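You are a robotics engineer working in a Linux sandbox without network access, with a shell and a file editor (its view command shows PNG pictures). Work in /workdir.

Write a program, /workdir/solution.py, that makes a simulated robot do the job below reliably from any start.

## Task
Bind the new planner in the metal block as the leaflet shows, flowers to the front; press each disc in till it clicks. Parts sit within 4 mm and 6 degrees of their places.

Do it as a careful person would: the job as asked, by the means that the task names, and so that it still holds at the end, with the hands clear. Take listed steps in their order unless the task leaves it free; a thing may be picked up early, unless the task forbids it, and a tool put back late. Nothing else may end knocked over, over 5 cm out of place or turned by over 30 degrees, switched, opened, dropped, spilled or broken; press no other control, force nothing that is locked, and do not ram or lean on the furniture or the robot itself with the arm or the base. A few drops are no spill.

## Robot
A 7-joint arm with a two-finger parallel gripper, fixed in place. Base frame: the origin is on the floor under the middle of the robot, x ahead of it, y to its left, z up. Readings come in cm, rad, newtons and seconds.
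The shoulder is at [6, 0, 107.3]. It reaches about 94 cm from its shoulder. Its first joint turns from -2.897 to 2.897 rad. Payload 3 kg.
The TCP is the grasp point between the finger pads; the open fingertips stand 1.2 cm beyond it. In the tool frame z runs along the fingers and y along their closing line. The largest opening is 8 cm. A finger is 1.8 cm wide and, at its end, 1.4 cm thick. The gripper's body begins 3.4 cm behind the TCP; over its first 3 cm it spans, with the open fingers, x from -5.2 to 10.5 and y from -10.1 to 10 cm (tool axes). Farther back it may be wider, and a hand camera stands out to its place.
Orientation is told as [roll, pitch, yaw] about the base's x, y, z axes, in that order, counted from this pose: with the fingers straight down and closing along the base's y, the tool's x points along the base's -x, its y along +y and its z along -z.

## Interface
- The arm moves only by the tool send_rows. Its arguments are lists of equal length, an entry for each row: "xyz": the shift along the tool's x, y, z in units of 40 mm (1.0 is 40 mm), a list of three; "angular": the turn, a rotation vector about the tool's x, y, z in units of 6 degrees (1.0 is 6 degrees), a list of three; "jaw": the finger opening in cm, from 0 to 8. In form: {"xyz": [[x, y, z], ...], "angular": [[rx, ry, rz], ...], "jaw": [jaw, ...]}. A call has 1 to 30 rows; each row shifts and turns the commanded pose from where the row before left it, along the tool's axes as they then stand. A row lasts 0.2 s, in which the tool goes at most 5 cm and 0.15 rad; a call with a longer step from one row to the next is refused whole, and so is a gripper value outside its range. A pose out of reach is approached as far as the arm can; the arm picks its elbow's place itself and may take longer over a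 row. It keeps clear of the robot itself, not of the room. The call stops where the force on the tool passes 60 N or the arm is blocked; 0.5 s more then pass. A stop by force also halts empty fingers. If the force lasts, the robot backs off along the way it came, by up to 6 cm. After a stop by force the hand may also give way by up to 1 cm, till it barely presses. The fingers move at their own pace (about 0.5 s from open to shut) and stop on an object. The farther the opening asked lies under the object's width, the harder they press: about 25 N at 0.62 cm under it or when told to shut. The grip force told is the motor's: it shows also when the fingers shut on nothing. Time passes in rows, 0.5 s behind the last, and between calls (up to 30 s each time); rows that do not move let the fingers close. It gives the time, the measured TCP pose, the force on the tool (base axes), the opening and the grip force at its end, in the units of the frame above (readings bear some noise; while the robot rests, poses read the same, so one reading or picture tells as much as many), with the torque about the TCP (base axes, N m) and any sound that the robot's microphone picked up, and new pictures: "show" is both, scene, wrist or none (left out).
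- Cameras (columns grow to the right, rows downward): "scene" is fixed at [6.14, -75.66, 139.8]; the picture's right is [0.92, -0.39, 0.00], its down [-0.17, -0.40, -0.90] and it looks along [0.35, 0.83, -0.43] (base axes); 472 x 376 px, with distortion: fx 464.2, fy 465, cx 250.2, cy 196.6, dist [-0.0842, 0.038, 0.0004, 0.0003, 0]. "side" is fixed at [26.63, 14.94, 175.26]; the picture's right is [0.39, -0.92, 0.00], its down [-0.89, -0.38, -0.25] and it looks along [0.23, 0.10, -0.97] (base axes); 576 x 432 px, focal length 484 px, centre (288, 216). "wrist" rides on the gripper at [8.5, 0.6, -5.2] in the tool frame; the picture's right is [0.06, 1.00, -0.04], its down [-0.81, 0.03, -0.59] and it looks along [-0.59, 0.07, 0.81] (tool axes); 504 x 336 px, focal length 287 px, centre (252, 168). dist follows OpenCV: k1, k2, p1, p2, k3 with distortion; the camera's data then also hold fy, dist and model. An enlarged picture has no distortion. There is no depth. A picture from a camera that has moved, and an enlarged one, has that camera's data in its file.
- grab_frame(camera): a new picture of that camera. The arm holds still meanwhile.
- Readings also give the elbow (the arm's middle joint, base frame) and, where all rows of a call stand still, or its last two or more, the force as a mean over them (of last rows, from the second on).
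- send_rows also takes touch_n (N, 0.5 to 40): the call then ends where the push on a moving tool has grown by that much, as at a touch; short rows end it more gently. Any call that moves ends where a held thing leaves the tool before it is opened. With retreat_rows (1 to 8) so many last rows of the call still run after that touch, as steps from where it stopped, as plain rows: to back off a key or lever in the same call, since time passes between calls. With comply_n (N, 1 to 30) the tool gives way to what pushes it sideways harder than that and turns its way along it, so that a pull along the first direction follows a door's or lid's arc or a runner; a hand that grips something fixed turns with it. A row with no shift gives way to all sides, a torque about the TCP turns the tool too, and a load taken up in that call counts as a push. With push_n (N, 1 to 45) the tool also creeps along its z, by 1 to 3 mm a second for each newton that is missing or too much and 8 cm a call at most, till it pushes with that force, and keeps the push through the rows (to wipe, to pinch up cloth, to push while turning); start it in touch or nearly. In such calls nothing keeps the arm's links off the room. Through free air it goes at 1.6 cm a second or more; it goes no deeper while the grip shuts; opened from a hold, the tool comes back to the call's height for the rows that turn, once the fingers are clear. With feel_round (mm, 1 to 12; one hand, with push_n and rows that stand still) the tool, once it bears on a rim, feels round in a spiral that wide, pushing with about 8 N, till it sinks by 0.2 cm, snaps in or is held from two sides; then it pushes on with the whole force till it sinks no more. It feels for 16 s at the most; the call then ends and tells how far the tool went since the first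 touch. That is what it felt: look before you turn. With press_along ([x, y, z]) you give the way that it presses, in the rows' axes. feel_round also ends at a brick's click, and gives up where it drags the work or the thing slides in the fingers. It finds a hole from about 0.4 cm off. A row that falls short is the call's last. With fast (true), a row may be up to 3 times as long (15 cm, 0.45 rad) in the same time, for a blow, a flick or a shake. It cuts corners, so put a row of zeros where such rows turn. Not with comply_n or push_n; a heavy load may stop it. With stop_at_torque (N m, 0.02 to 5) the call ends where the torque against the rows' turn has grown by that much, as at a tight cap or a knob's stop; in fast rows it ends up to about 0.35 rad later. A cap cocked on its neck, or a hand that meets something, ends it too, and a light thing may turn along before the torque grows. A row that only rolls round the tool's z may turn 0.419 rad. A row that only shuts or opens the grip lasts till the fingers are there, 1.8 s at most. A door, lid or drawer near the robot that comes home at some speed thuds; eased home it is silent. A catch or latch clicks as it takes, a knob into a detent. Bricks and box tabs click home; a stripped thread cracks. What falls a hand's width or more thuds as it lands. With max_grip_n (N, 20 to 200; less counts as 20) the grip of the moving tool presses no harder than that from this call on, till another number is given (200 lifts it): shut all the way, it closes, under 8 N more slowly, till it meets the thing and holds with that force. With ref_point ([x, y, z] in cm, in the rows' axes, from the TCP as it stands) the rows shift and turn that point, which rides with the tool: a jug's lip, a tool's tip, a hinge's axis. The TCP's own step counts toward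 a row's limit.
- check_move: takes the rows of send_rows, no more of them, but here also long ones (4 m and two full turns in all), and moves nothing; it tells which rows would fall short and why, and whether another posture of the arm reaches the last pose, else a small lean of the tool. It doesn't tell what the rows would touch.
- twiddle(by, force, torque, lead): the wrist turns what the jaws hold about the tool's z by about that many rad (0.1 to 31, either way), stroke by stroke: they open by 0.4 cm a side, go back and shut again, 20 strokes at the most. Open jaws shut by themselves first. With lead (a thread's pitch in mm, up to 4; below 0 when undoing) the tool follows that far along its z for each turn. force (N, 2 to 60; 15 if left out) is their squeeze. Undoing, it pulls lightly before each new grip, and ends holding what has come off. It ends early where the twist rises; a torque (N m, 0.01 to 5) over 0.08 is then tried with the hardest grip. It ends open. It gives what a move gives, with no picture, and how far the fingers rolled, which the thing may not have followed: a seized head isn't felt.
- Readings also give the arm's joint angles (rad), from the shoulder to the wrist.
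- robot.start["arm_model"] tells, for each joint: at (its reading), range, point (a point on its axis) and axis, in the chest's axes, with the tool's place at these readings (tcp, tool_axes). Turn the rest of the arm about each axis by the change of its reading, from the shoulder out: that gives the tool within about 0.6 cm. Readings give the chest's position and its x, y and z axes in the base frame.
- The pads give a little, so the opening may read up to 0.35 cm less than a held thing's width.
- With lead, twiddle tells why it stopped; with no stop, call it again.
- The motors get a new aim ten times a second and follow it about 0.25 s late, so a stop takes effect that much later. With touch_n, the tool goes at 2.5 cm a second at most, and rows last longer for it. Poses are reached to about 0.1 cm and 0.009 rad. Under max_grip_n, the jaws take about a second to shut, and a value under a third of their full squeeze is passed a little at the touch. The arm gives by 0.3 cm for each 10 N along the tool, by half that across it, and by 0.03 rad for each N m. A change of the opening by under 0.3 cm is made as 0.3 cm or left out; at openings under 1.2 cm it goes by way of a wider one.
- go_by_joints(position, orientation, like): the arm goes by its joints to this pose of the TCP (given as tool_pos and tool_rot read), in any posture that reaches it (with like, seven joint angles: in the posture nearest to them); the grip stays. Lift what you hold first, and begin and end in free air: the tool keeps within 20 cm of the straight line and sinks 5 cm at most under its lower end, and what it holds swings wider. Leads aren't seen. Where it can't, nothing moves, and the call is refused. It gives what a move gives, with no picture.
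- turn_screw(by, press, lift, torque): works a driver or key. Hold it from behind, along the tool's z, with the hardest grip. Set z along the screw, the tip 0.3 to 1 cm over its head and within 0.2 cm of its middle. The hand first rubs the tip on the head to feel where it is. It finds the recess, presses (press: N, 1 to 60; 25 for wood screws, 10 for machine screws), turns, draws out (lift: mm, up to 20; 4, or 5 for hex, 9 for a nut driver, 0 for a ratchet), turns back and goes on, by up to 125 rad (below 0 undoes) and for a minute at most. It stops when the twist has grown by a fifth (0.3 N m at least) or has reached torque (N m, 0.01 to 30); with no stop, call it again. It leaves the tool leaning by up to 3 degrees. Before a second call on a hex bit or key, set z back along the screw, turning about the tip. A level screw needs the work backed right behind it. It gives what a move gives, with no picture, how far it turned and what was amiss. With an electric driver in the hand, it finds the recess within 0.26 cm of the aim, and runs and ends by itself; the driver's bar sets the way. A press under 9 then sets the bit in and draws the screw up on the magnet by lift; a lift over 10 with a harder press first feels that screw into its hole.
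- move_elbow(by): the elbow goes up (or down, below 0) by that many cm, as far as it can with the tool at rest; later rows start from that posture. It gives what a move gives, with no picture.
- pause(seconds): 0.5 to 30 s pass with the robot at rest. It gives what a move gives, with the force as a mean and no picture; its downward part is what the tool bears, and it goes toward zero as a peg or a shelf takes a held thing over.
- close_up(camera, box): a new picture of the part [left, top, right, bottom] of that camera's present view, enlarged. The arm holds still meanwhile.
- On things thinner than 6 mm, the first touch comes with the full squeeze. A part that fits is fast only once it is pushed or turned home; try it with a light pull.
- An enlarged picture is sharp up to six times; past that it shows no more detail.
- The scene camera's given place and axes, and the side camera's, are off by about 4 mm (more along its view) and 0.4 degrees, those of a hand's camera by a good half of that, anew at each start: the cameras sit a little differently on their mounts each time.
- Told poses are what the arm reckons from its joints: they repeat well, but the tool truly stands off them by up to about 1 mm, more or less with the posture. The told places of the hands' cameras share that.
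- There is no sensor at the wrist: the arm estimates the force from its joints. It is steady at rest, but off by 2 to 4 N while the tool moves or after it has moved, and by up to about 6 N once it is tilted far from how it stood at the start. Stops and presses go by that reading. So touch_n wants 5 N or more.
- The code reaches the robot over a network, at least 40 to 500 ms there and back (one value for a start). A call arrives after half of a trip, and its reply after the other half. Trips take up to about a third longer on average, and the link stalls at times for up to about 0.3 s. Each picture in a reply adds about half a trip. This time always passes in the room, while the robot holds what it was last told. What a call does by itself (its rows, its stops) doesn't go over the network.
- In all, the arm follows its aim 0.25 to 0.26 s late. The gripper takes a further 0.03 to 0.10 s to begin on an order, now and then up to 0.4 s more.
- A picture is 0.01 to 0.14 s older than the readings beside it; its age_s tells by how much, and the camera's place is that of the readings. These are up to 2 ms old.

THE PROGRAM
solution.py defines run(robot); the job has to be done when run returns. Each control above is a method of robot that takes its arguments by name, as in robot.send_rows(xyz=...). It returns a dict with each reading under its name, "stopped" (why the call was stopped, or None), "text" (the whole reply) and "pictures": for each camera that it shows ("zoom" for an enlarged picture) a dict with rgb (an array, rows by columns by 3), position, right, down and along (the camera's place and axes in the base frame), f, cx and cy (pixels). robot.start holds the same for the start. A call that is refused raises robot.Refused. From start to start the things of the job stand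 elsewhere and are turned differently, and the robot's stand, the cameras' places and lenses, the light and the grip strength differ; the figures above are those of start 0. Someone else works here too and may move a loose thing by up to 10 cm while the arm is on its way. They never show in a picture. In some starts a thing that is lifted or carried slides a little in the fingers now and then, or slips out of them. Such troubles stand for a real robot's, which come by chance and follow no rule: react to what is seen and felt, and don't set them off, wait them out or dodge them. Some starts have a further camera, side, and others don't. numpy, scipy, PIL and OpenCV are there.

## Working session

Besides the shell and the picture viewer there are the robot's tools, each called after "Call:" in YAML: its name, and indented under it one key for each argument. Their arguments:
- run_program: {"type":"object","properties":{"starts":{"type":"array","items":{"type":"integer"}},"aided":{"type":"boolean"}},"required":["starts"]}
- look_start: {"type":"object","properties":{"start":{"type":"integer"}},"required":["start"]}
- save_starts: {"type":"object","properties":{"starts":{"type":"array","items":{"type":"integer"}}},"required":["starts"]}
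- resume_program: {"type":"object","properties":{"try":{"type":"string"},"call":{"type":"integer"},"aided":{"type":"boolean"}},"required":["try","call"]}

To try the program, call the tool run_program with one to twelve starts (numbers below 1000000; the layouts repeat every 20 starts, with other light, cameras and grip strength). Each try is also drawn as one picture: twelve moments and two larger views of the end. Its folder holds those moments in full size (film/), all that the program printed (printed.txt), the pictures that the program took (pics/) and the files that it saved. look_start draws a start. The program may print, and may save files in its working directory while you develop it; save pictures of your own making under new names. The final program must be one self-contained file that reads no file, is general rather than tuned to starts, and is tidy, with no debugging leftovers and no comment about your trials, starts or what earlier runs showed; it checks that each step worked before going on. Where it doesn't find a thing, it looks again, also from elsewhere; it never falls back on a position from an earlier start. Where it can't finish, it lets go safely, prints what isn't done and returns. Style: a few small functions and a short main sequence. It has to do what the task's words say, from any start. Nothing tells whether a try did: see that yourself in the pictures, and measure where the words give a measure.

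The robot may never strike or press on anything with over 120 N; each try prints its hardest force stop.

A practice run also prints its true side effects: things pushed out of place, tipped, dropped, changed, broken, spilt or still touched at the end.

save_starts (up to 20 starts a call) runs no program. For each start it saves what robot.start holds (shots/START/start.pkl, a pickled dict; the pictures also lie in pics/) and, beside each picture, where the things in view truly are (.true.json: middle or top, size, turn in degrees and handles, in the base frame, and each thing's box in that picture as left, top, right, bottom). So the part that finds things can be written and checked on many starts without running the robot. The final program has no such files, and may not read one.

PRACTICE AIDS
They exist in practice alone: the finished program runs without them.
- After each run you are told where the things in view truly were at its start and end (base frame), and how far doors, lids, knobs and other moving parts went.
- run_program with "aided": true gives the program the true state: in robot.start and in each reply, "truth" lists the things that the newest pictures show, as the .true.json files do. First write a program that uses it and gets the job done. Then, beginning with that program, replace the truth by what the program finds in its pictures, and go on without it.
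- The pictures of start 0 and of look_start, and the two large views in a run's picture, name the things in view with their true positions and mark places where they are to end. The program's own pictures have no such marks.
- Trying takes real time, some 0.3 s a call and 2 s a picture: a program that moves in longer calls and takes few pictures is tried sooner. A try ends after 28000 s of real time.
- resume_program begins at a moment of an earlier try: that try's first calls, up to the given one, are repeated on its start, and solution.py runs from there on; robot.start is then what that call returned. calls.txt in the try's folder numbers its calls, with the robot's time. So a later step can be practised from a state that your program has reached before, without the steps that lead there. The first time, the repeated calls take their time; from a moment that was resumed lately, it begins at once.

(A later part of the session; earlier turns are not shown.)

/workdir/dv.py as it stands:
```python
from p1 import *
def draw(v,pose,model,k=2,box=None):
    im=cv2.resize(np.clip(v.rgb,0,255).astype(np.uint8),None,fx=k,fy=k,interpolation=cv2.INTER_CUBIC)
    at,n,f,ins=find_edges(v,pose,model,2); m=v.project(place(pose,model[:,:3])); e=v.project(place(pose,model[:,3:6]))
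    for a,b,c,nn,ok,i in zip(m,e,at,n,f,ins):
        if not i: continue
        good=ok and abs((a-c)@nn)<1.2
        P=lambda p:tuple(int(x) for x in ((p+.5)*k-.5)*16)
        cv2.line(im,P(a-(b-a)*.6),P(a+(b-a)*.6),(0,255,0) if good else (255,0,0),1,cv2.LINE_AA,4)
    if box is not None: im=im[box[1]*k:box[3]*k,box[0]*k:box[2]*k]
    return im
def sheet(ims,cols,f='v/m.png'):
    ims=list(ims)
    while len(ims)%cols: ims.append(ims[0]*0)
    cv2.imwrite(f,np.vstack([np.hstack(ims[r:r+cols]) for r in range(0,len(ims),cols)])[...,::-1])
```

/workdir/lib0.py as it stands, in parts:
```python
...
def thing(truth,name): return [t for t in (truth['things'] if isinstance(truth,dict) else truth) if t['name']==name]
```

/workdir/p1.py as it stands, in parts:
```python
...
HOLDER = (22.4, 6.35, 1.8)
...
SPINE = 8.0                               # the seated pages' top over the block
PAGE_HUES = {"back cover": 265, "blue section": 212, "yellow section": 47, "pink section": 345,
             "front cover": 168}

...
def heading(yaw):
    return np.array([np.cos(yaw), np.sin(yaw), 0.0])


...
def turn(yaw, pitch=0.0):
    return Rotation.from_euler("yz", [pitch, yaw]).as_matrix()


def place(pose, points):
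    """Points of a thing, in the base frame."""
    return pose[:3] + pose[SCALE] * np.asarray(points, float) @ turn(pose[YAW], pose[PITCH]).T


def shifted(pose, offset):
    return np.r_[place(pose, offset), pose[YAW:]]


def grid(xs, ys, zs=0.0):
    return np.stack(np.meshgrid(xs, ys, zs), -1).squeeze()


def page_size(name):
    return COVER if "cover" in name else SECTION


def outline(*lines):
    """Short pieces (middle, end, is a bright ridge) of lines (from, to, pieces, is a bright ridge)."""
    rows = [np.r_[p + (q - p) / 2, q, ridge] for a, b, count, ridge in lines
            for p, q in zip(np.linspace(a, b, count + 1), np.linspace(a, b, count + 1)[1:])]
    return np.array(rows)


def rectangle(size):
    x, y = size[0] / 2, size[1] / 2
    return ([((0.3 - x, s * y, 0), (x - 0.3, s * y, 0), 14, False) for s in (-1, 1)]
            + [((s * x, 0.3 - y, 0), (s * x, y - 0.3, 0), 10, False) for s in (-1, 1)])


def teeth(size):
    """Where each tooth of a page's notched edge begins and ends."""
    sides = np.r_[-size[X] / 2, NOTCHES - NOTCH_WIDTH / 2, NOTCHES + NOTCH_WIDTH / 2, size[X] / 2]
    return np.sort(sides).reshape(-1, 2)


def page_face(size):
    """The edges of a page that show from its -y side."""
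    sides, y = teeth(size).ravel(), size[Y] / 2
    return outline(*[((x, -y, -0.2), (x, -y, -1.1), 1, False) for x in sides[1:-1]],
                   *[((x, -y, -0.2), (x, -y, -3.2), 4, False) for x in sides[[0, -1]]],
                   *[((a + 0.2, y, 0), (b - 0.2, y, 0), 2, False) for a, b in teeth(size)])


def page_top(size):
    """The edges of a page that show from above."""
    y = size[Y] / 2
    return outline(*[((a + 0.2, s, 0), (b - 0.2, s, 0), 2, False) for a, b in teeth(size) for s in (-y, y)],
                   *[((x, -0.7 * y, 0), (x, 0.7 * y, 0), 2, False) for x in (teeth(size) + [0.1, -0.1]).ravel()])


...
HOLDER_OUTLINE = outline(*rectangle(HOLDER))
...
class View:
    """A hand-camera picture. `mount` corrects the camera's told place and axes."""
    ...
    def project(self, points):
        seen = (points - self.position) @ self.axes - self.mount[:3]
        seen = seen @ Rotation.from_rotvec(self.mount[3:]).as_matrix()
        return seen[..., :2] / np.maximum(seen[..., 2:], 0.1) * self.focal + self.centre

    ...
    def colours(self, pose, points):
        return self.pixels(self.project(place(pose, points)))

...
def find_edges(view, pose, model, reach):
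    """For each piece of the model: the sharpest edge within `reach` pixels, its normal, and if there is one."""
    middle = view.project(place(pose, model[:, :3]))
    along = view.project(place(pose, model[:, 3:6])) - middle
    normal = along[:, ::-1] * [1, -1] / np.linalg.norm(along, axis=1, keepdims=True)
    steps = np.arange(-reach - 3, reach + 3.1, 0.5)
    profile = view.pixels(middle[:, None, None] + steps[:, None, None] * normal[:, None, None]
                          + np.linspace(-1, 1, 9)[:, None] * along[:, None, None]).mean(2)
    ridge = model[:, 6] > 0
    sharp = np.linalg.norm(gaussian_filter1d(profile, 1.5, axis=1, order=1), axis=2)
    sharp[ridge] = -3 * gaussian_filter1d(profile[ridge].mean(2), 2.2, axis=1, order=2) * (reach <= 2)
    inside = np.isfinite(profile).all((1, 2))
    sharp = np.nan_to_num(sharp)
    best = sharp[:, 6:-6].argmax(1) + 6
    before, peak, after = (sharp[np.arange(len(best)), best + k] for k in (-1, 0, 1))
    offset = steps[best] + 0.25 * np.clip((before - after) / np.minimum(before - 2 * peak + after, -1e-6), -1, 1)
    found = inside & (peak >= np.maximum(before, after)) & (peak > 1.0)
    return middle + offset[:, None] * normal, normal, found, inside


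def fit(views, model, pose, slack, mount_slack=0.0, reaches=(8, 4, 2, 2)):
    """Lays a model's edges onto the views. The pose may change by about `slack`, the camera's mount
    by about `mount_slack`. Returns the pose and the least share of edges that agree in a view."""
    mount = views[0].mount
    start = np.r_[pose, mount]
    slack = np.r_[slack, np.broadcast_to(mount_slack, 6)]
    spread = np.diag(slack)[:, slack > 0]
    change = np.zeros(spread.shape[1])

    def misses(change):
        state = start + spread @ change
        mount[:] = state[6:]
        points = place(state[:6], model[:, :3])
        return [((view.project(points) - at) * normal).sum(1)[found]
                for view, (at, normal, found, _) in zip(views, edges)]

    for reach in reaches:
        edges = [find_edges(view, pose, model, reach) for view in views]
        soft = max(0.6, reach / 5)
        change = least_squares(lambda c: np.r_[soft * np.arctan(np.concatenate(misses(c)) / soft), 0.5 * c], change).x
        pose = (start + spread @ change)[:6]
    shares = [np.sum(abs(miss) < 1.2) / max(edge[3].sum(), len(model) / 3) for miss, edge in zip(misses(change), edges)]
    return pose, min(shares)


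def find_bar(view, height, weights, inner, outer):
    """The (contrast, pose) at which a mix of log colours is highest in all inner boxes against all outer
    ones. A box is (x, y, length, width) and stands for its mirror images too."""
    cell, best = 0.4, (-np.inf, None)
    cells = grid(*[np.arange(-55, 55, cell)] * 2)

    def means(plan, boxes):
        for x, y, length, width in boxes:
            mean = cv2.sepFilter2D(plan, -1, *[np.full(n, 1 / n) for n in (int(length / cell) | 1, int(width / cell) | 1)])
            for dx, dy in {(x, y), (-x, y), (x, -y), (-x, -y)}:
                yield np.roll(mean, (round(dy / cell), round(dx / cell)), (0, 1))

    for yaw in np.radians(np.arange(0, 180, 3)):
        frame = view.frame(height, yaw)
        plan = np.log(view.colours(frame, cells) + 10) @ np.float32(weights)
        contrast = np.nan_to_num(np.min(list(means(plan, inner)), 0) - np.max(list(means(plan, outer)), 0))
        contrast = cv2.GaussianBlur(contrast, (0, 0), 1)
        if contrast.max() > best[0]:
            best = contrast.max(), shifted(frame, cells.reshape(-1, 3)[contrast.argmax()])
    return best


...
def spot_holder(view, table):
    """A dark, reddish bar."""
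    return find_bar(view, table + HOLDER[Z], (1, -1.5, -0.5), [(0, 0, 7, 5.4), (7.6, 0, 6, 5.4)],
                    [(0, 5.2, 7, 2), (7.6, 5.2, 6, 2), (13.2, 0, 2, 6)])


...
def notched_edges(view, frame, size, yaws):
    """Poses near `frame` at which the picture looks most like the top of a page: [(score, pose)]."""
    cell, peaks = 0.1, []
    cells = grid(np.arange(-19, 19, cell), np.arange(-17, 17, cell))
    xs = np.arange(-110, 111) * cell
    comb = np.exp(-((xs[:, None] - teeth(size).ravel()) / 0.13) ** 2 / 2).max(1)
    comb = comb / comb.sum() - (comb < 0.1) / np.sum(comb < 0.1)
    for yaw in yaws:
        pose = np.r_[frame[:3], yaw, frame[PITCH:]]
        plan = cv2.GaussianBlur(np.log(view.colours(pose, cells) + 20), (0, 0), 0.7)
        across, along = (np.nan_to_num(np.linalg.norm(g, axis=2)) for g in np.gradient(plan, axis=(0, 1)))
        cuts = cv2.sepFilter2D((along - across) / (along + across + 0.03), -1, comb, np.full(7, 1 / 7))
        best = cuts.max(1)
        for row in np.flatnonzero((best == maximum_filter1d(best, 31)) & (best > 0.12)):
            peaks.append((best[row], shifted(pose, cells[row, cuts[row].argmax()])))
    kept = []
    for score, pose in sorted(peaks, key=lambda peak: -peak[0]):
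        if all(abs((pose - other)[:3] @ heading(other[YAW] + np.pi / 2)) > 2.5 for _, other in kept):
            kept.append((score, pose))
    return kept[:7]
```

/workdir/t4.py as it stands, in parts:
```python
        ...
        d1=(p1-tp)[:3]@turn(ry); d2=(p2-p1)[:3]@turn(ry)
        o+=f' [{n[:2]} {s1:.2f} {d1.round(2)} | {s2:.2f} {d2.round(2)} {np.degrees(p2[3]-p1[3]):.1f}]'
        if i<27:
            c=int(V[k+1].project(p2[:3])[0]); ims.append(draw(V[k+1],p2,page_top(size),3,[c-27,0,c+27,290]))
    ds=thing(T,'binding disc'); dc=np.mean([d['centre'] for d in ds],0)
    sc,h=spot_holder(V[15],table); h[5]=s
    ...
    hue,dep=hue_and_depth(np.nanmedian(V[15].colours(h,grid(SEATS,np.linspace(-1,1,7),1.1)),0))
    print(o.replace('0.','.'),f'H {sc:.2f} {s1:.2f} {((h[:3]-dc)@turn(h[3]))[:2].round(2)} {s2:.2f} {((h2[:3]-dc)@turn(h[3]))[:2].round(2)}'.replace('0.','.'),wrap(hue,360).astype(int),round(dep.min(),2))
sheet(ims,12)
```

View /workdir/v/m.png

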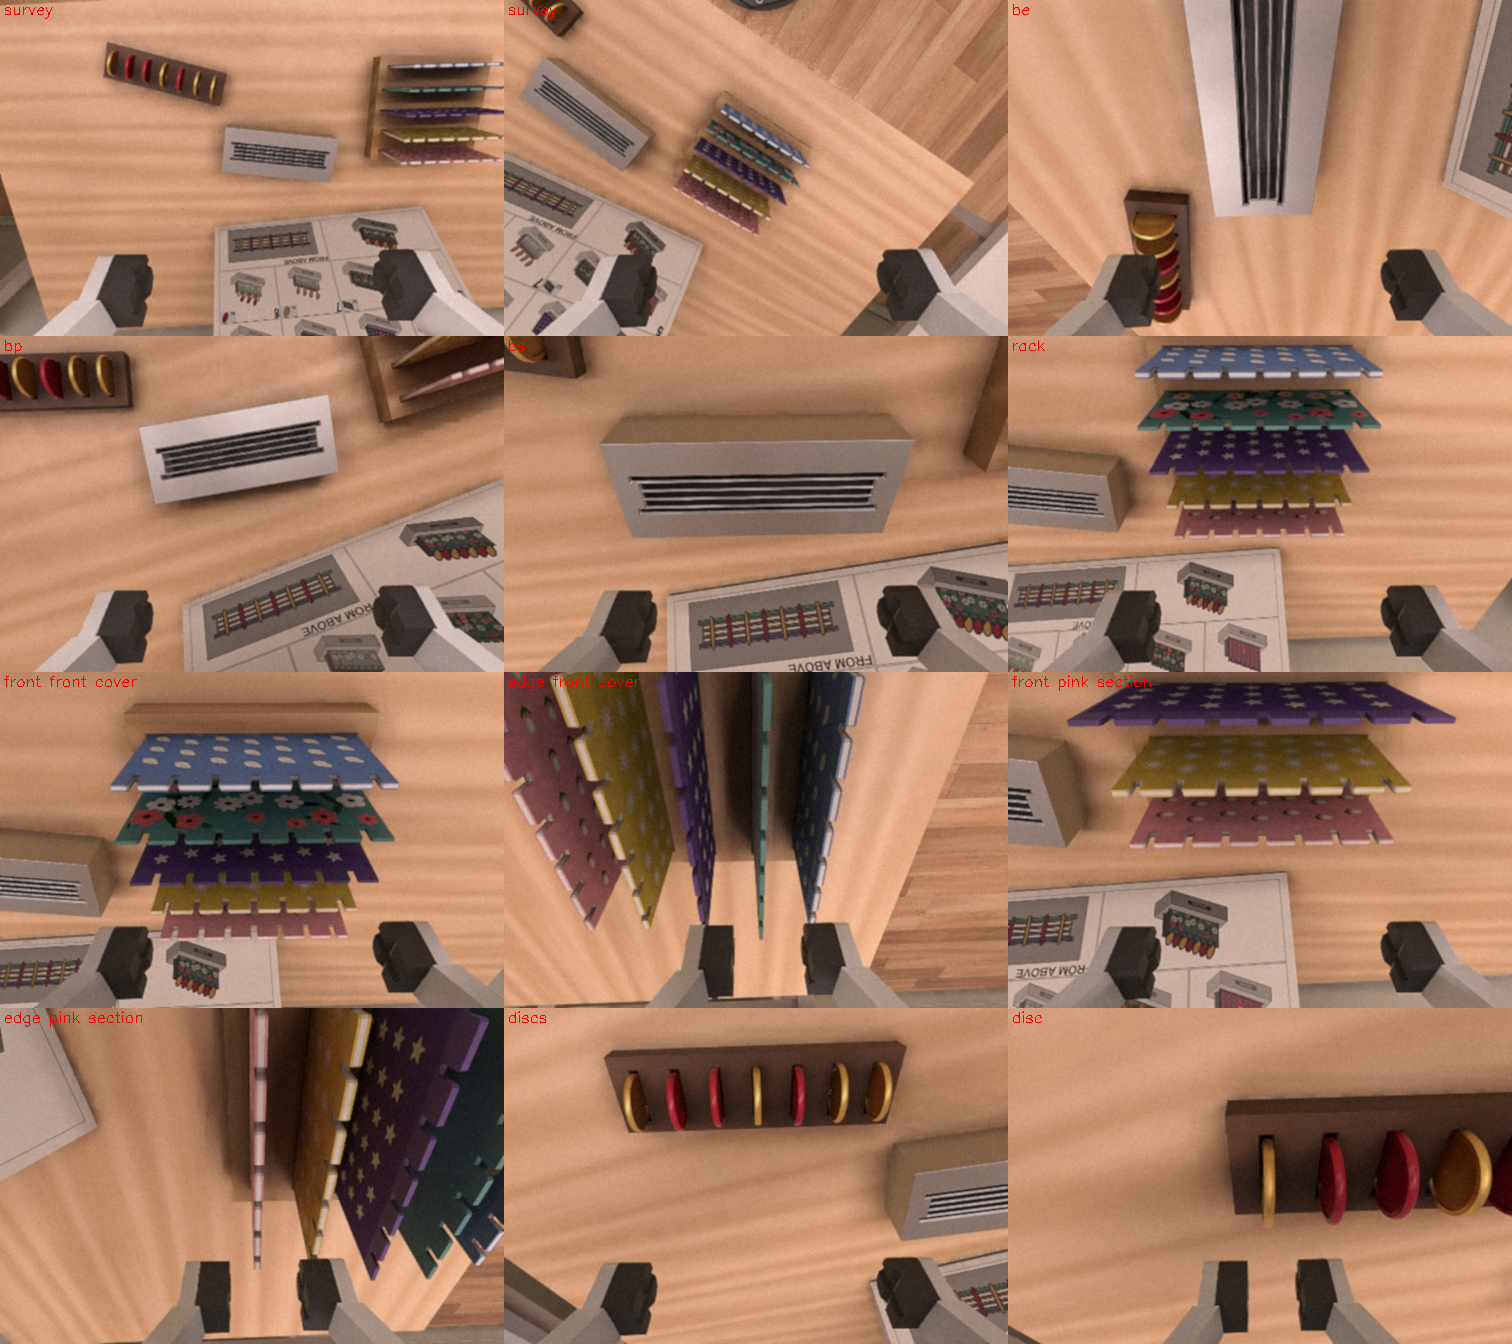

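View /workdir/v/m2.png

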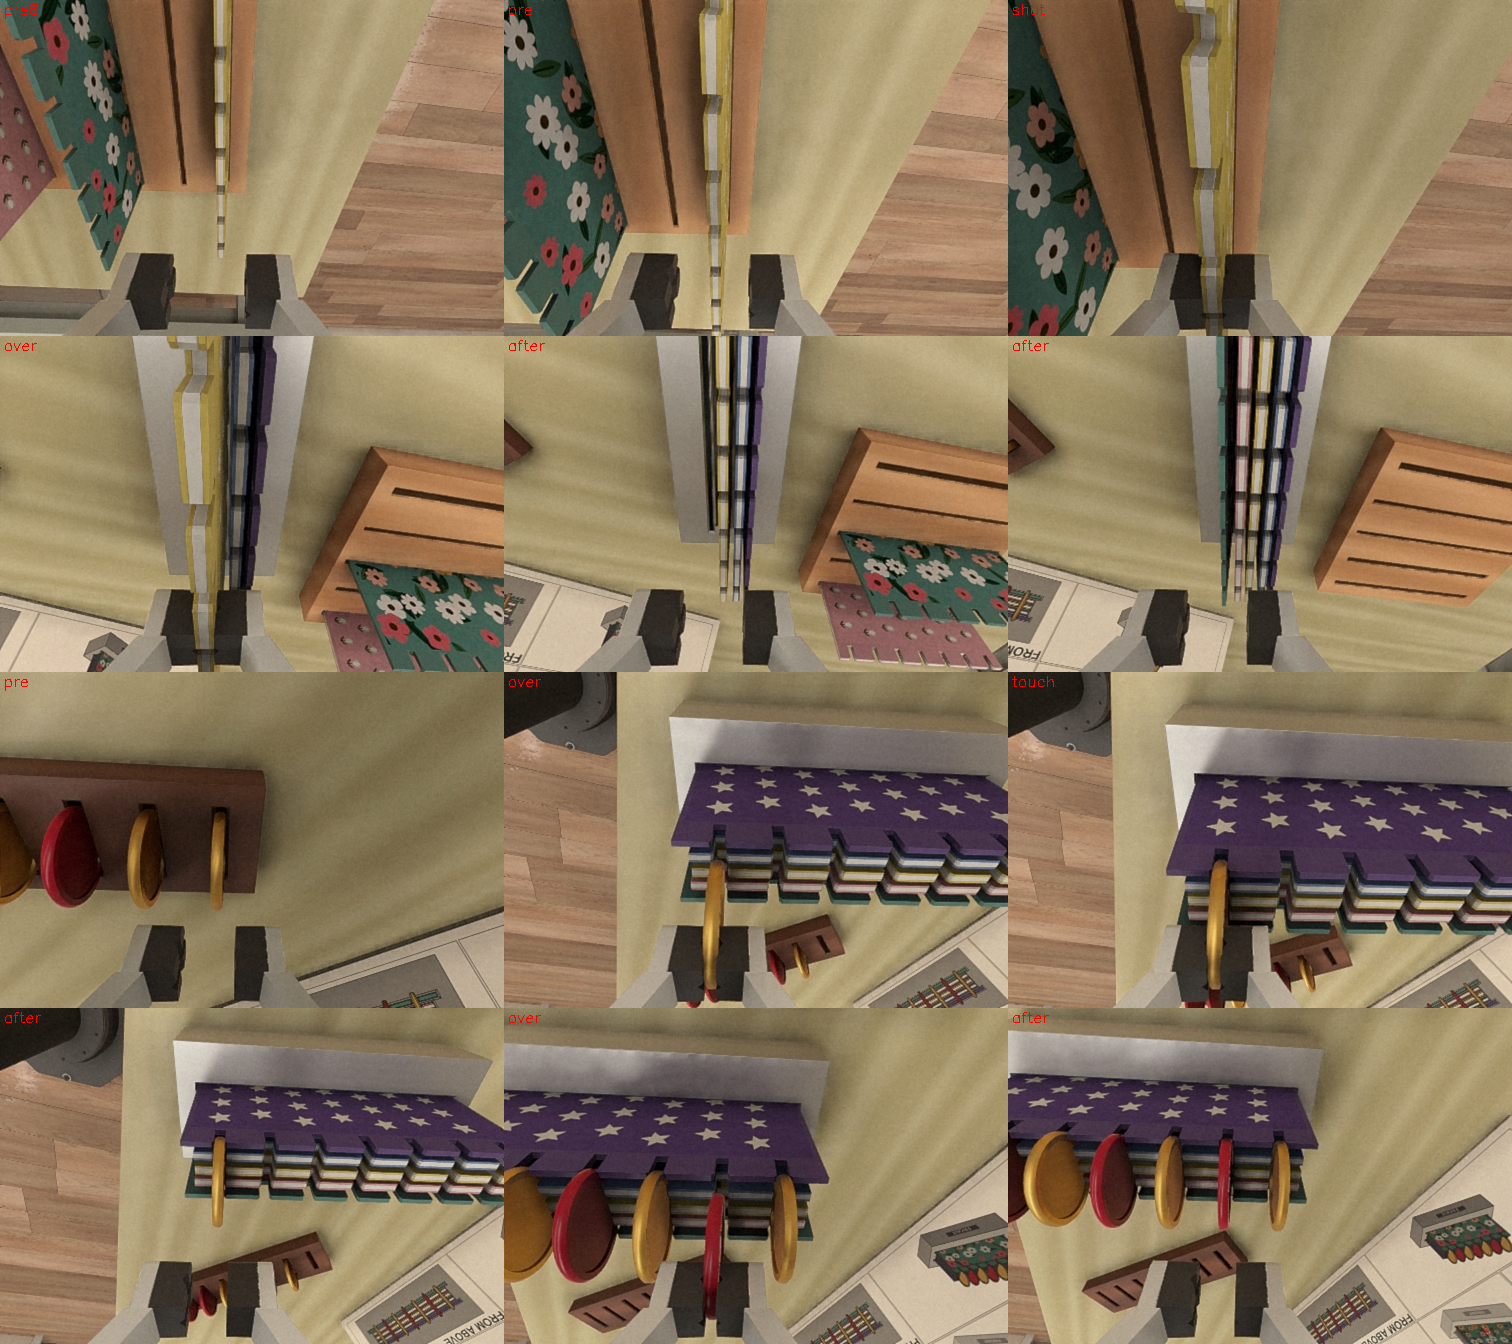

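```bash
cd /workdir && df -h . | tail -1 && du -sh runs && python3 -c "
from p1 import *
import pickle,json,glob
from lib0 import thing
np.set_printoptions(precision=2,suppress=True,linewidth=190)
for i in range(0,20,4):
    s=pickle.load(open(f'shots/{i}/start.pkl','rb')); print(i,s['chest position'],s['tool_pos'],s['tool_rot'])
print(s['arm_model'])
w=s['pictures']['wrist']; print({k:v for k,v in w.items() if k!='rgb'})
C=pickle.load(open('cal.pkl','rb'))
for i in range(21,33):
    L=pickle.load(open(f'runs/007_start{i}/log.pkl','rb')); block,mount=C[i]; o=[]
    for l in L[1:]:
        if l['tag']=='bs':
            v=View(l['pic'],mount); side=np.sign((v.position-block[:3])@heading(block[3]+np.pi/2))
            g=lambda xs:np.nanmedian(v.colours(block,grid(xs,side*4.5,np.linspace(-3,-2,5))))
            o.append((side,round(float(g(np.linspace(-4,4,17))/g([-8,-7,-6,6,7,8])),2)))
    print(i,sorted(o))
"; ls runs/007_start21/pics | head -5; cat runs/007_start21/calls.txt | head -8 | cut -c1-200
```

```text
/dev/vda        252G  1.8G   80G   3% /
301M	runs
0 [0.01, -0.01, 107.29] [17.99, 39.41, 103.31] [0.0, 0.0, 0.0]
4 [0.0, 0.0, 107.31] [-1.56, 37.8, 99.86] [0.0, 0.0, -0.002]
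8 [-0.01, 0.0, 107.29] [1.7, 53.21, 107.24] [0.0, -0.002, 0.002]
12 [-0.01, 0.01, 107.3] [15.91, 49.15, 106.52] [0.0, 0.0, 0.0]
16 [0.0, 0.0, 107.31] [16.15, 35.85, 107.95] [-0.002, 0.0, 0.0]
{'at': [1.28456, -0.55117, 0.00977, 2.5878, 0.00559, 1.10619, 1.2898], 'range': [[-2.86234, 2.86234], [-1.72788, 1.72788], [-2.86234, 2.86234], [0.10472, 3.03687], [-2.86234, 2.86234], [-0.57596, 3.12414], [-3.64774, 2.07694]], 'point': [[6.0, 0.0, 0.0], [6.0, 0.0, 0.0], [1.33, -15.88, 26.92], [3.24, -9.11, 31.24], [13.71, 27.43, 21.36], [13.71, 27.43, 21.36], [16.14, 35.88, 10.65]], 'axis': [[0.0, 0.0, 1.0], [-0.9593, 0.2823, 0.0], [-0.1478, -0.5024, 0.8519], [-0.9616, 0.2743, -0.0051], [0.2473, 0.8585, -0.4492], [-0.961, 0.2767, -0.0001], [-0.0002, -0.0012, -1.0]], 'slides': [False, False, False, False, False, False, False], 'tcp': [16.14, 35.86, 0.65], 'tool_axes': [[-1.0, -0.0006, 0.0002], [-0.0006, 1.0, -0.0012], [-0.0002, -0.0012, -1.0]]}
{'position': array([  6.68,  36.25, 113.44]), 'right': array([0.07, 1.  , 0.03]), 'down': array([ 0.8 , -0.07,  0.59]), 'along': array([ 0.59, -0.02, -0.81]), 'f': 298.0, 'cx': 252.0, 'cy': 168.0, 'age_s': 0.129}
21 [(np.float64(-1.0), 0.62), (np.float64(1.0), 1.0)]
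22 [(np.float64(-1.0), 0.46), (np.float64(1.0), 0.96)]
23 [(np.float64(-1.0), 0.59), (np.float64(1.0), 0.99)]
24 [(np.float64(-1.0), 0.37), (np.float64(1.0), 1.01)]
25 [(np.float64(-1.0), 0.49), (np.float64(1.0), 0.99)]
26 [(np.float64(-1.0), 0.49), (np.float64(1.0), 0.99)]
27 [(np.float64(-1.0), 0.63), (np.float64(1.0), 0.99)]
28 [(np.float64(-1.0), 0.38), (np.float64(1.0), 0.97)]
29 [(np.float64(-1.0), 0.58), (np.float64(1.0), 1.01)]
30 [(np.float64(-1.0), 0.43), (np.float64(1.0), 0.93)]
31 [(np.float64(-1.0), 0.49), (np.float64(1.0), 1.0)]
32 [(np.float64(-1.0), 0.42), (np.float64(1.0), 0.98)]
000_scene.json
000_scene.png
000_side.json
000_side.png
000_wrist.json
1 1.2 s send_rows
2 2.8 s send_rows
3 2.9 s grab_frame
4 5.3 s send_rows
5 5.5 s grab_frame
6 7.8 s send_rows
7 7.9 s grab_frame
8 10.9 s send_rows
```

```bash
cd /workdir && cp p1.py p1_old.py && python3 - <<'EOF'
s=open('p1.py').read()
s=s.replace('''for x in (teeth(size) + [0.1, -0.1]).ravel()])''','''for x in teeth(size).ravel()])''')
a=s.index('def fit('); b=s.index('def find_bar(')
s=s[:a]+'''def fit(sights, pose, slack, reaches=(6, 3, 2, 2), mount_slack=0.0):
    """Lays a thing's edges onto pictures; a sight is (view, model). The pose may change by about `slack`,
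    the camera's mount by about `mount_slack`. Returns the least share of edges that agree, and the pose."""
    mount = sights[0][0].mount
    start = np.r_[pose, mount]
    slack = np.r_[slack, np.broadcast_to(mount_slack, 6)]
    spread = np.diag(slack)[:, slack > 0]
    change = np.zeros(spread.shape[1])

    def misses(change):
        state = start + spread @ change
        mount[:] = state[6:]
        return [((view.project(place(state[:6], model[:, :3])) - at) * normal).sum(1)[found]
                for (view, model), (at, normal, found, _) in zip(sights, edges)]

    for reach in reaches:
        edges = [find_edges(view, pose, model, reach) for view, model in sights]
        soft = max(0.6, reach / 5)
        change = least_squares(lambda c: np.r_[soft * np.arctan(np.concatenate(misses(c)) / soft), 0.5 * c], change).x
        pose = (start + spread @ change)[:6]
    return min(np.sum(abs(miss) < 1.2) / max(inside.sum(), len(inside) / 4)
               for miss, (*_, inside) in zip(misses(change), edges)), pose


def best(scored):
    return max(scored, key=lambda item: item[0], default=(0, None))


'''+s[b:]
s=s.replace("cell, best = 0.4, (-np.inf, None)","cell, peaks = 0.4, []").replace('''        if contrast.max() > best[0]:
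            best = contrast.max(), shifted(frame, cells.reshape(-1, 3)[contrast.argmax()])
    return best
''','''        peaks.append((contrast.max(), shifted(frame, cells.reshape(-1, 3)[contrast.argmax()])))
    return best(peaks)
''')
s=s.replace('''    best = sharp[:, 6:-6].argmax(1) + 6
    before, peak, after = (sharp[np.arange(len(best)), best + k] for k in (-1, 0, 1))
    offset = steps[best] +''','''    index = sharp[:, 6:-6].argmax(1) + 6
    before, peak, after = (sharp[np.arange(len(index)), index + k] for k in (-1, 0, 1))
    offset = steps[index] +''')
s=s.replace('''        best = cuts.max(1)
        for row in np.flatnonzero((best == maximum_filter1d(best, 31)) & (best > 0.12)):
            peaks.append((best[row],''','''        scores = cuts.max(1)
        for row in np.flatnonzero((scores == maximum_filter1d(scores, 31)) & (scores > 0.12)):
            peaks.append((scores[row],''')
open('p1.py','w').write(s)
EOF
cat > t5.py <<'EOF'
from dv import *
import pickle,time
from lib0 import thing
C=pickle.load(open('cal.pkl','rb')); ims=[]
for i in range(21,33):
    L=pickle.load(open(f'runs/007_start{i}/log.pkl','rb')); T=L[0]['truth']; block,mount=C[i]; s=block[5]; table=block[2]-5*s
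    V=[View(l['pic'],mount) for l in L[1:]]; o=f'{i}'
    ry=np.radians(thing(T,'front cover')[0]['yaw'])
    for n,k in (('front cover',11),('pink section',13)):
        t=thing(T,n)[0]; size=page_size(n); tp=np.r_[t['centre'][:2],table+(size[2]+.6)*s,ry,0,s]
        if np.linalg.norm(L[k+2]['p'][:2]-tp[:2])>.5: continue
        s1,p1=best(fit([(V[k],page_face(size))],shifted(tp,[.1,y-.2,0]),[.5,.5,.05,.02,0,0],reaches=(4,2,2)) for y in (-.3,0,.3,.6))
        s2,p2=fit([(V[k],page_face(size)),(V[k+1],page_top(size))],p1,[.5,.5,.2,.02,0,0],reaches=(4,2,2))
        d1=(p1-tp)[:3]@turn(ry); d2=(p2-p1)[:3]@turn(ry)
        o+=f' [{n[:2]} {s1:.2f} {d1.round(2)} | {s2:.2f} {d2.round(2)} {np.degrees(p2[3]-p1[3]):.1f}]'
    ds=thing(T,'binding disc'); dc=np.mean([d['centre'] for d in ds],0)
    sc,h=best(spot_holder(v,table) for v in V[:4]); h[5]=s
    s1,h=best(fit([(V[15],HOLDER_OUTLINE)],shifted(h,[0,y,0]),[1,1,.05,.05,0,0],reaches=(12,6,3,2)) for y in (-1.2,0,1.2))
    s2,h2=fit([(V[16],HOLDER_OUTLINE)],h,[1,1,.05,.05,0,0],reaches=(6,3,2))
    print(o.replace('0.','.'),f'H {sc:.2f} {s1:.2f} {((h[:3]-dc)@turn(h[3]))[:2].round(2)} {s2:.2f} {((h2[:3]-dc)@turn(h[3]))[:2].round(2)}'.replace('0.','.'))
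EOF
time python3 t5.py
```

```text
21 [fr .89 [.02 .01 .01] | .74 [-.01 -.09  .11] -.4] [pi .92 [ .    .03 -.06] | .74 [-.07 -.03  .12] -.7] H .89 .90 [-.03 -.06] .93 [-.02 -.06]
22 [fr .82 [-.01  .    .03] | .68 [-.02 -.14  .17] .0] [pi .74 [.02 .1  .09] | .63 [-.03 -.06  .05] -.6] H .70 .92 [.05 .04] 1.00 [.03 .07]
23 [fr .92 [-.01 -.16 -.  ] | .89 [ .01 -.02  .03] .1] [pi .89 [-.03 -.07  .04] | .52 [ .01  .   -.  ] .1] H .93 .85 [.04 .46] .62 [.08 .7 ]
24 [fr .84 [-.08 -.06  .02] | .87 [ .01 -.07  .08] .1] [pi .87 [-.05 -.05  .06] | .77 [ .   -.04  .04] -.1] H .95 .94 [ .04 -.12] .91 [ .05 -.12]
25 [fr .97 [ .03  .16 -.22] | .78 [-.01  .    .38] .0] [pi .95 [-.02 -.05 -.11] | .66 [-.07 -.05  .06] -.1] H 1.04 .83 [.04 .57] .72 [.06 .76]
26 [fr .89 [-.03 -.11  .06] | .86 [ .03 -.02  .02] .0] H 1.09 .98 [.05 .03] 1.00 [.02 .  ]
27 [fr .95 [-.03 -.1  -.01] | .85 [-.02 -.07  .08] -.1] H .92 .98 [.01 .04] .93 [ .   -.04]
28 [fr .89 [.01 .1  .07] | .30 [-.01 -.02  .03] -.0] [pi 1.00 [ .05  .12 -.29] | .42 [ .    .01 -.04] .0] H 1.32 .92 [.15 .06] .89 [.1  .14]
29 [fr .87 [ .01 -.1  -.05] | .66 [ .06 -.08  .09] -.1] H .95 .85 [ .04 -.15] .88 [ .02 -.23]
30 [fr .92 [.01 .03 .03] | .74 [ .02 -.12  .16] -.1] H 1.08 .90 [-.06 -.17] .88 [-.01 -.33]
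31 [fr .95 [-.03  .02  .01] | .89 [ .01 -.1   .11] -.0] [pi .92 [-.04  .   -.06] | .78 [-.02 -.05  .09] .2] H .85 .88 [-.    .25] .65 [.05 .45]
32 [fr .92 [ .02 -.14  .05] | .92 [-.02 -.05  .07] .0] [pi .84 [ .02 -.01  .07] | .60 [-.03 -.02  .05] -.2] H .95 .93 [.01 .04] 1.00 [ .02 -.09]
real	0m19.421s
user	0m18.691s
sys	0m0.920s
```

```bash
cd /workdir && cat > t6.py <<'EOF'
from dv import *
import pickle,time
from lib0 import thing
C=pickle.load(open('cal.pkl','rb')); ims=[]
HO=outline(*rectangle(HOLDER)[1:],((-10.9,-3.175,-1.8),(10.9,-3.175,-1.8),14,False))
for i in range(21,33):
    L=pickle.load(open(f'runs/007_start{i}/log.pkl','rb')); T=L[0]['truth']; block,mount=C[i]; s=block[5]; table=block[2]-5*s
    V=[View(l['pic'],mount) for l in L[1:]]; o=f'{i}'
    ds=thing(T,'binding disc'); dc=np.mean([d['centre'] for d in ds],0)
    sc,h=best(spot_holder(v,table) for v in V[:4]); h[5]=s
    if (V[15].position-h[:3])@heading(h[3]+np.pi/2)>0: h[3]+=np.pi
    s1,h=best(fit([(V[15],HO)],shifted(h,[0,y,0]),[1,1,.05,.05,0,0],reaches=(12,6,3,2)) for y in (-1.2,0,1.2))
    s2,h2=fit([(V[16],HO)],h,[1,1,.05,.05,0,0],reaches=(6,3,2))
    print(o.replace('0.','.'),f'H {sc:.2f} {s1:.2f} {((h[:3]-dc)@turn(h[3])).round(2)} {s2:.2f} {((h2[:3]-dc)@turn(h[3])).round(2)}'.replace('0.','.'),np.array(thing(T,'disc rack')[0]['size'])/s if thing(T,'disc rack') else '')
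    ims.append(draw(V[15],h,HO,2,[80,0,430,150]))
sheet(ims,3)
EOF
python3 t6.py
```

```text
21 H .89 .96 [ .03  .06 -.92] .97 [ .02  .09 -.86] [22.35018402  6.37084685  1.77548191]
22 H .70 .94 [-.05 -.06 -.91] .96 [-.03 -.04 -.91] 
23 H .93 1.00 [-.04 -.03 -.91] .96 [-.07  .02 -.89] 
24 H .95 1.00 [-.04  .1  -.79] .94 [-.05  .15 -.78] [22.3863273   6.38162272  1.82332078]
25 H 1.04 .94 [-.05 -.13 -.84] 1.00 [-.06 -.01 -.84] [22.3954666   6.41237719  1.81843532]
26 H 1.09 1.00 [-.05 -.05 -.73] .97 [-.02  .03 -.68] [22.34327501  6.35450941  1.84485757]
27 H .92 1.00 [-.01 -.04 -.77] .97 [ .    .1  -.79] 
28 H 1.32 1.00 [ .15  .03 -.75] 1.00 [ .1   .16 -.75] 
29 H .95 .96 [-.04  .15 -1.14] 1.00 [-.01  .17 -1.1 ] 
30 H 1.08 .98 [ .05  .15 -.9 ] 1.00 [ .02  .26 -.9 ] 
31 H .85 1.00 [ .    .18 -.99] .96 [-.05  .29 -1.01] [22.520356    6.42027693  1.77792284]
32 H .95 1.00 [-.01 -.05 -.68] 1.00 [-.02  .1  -.69] 
```

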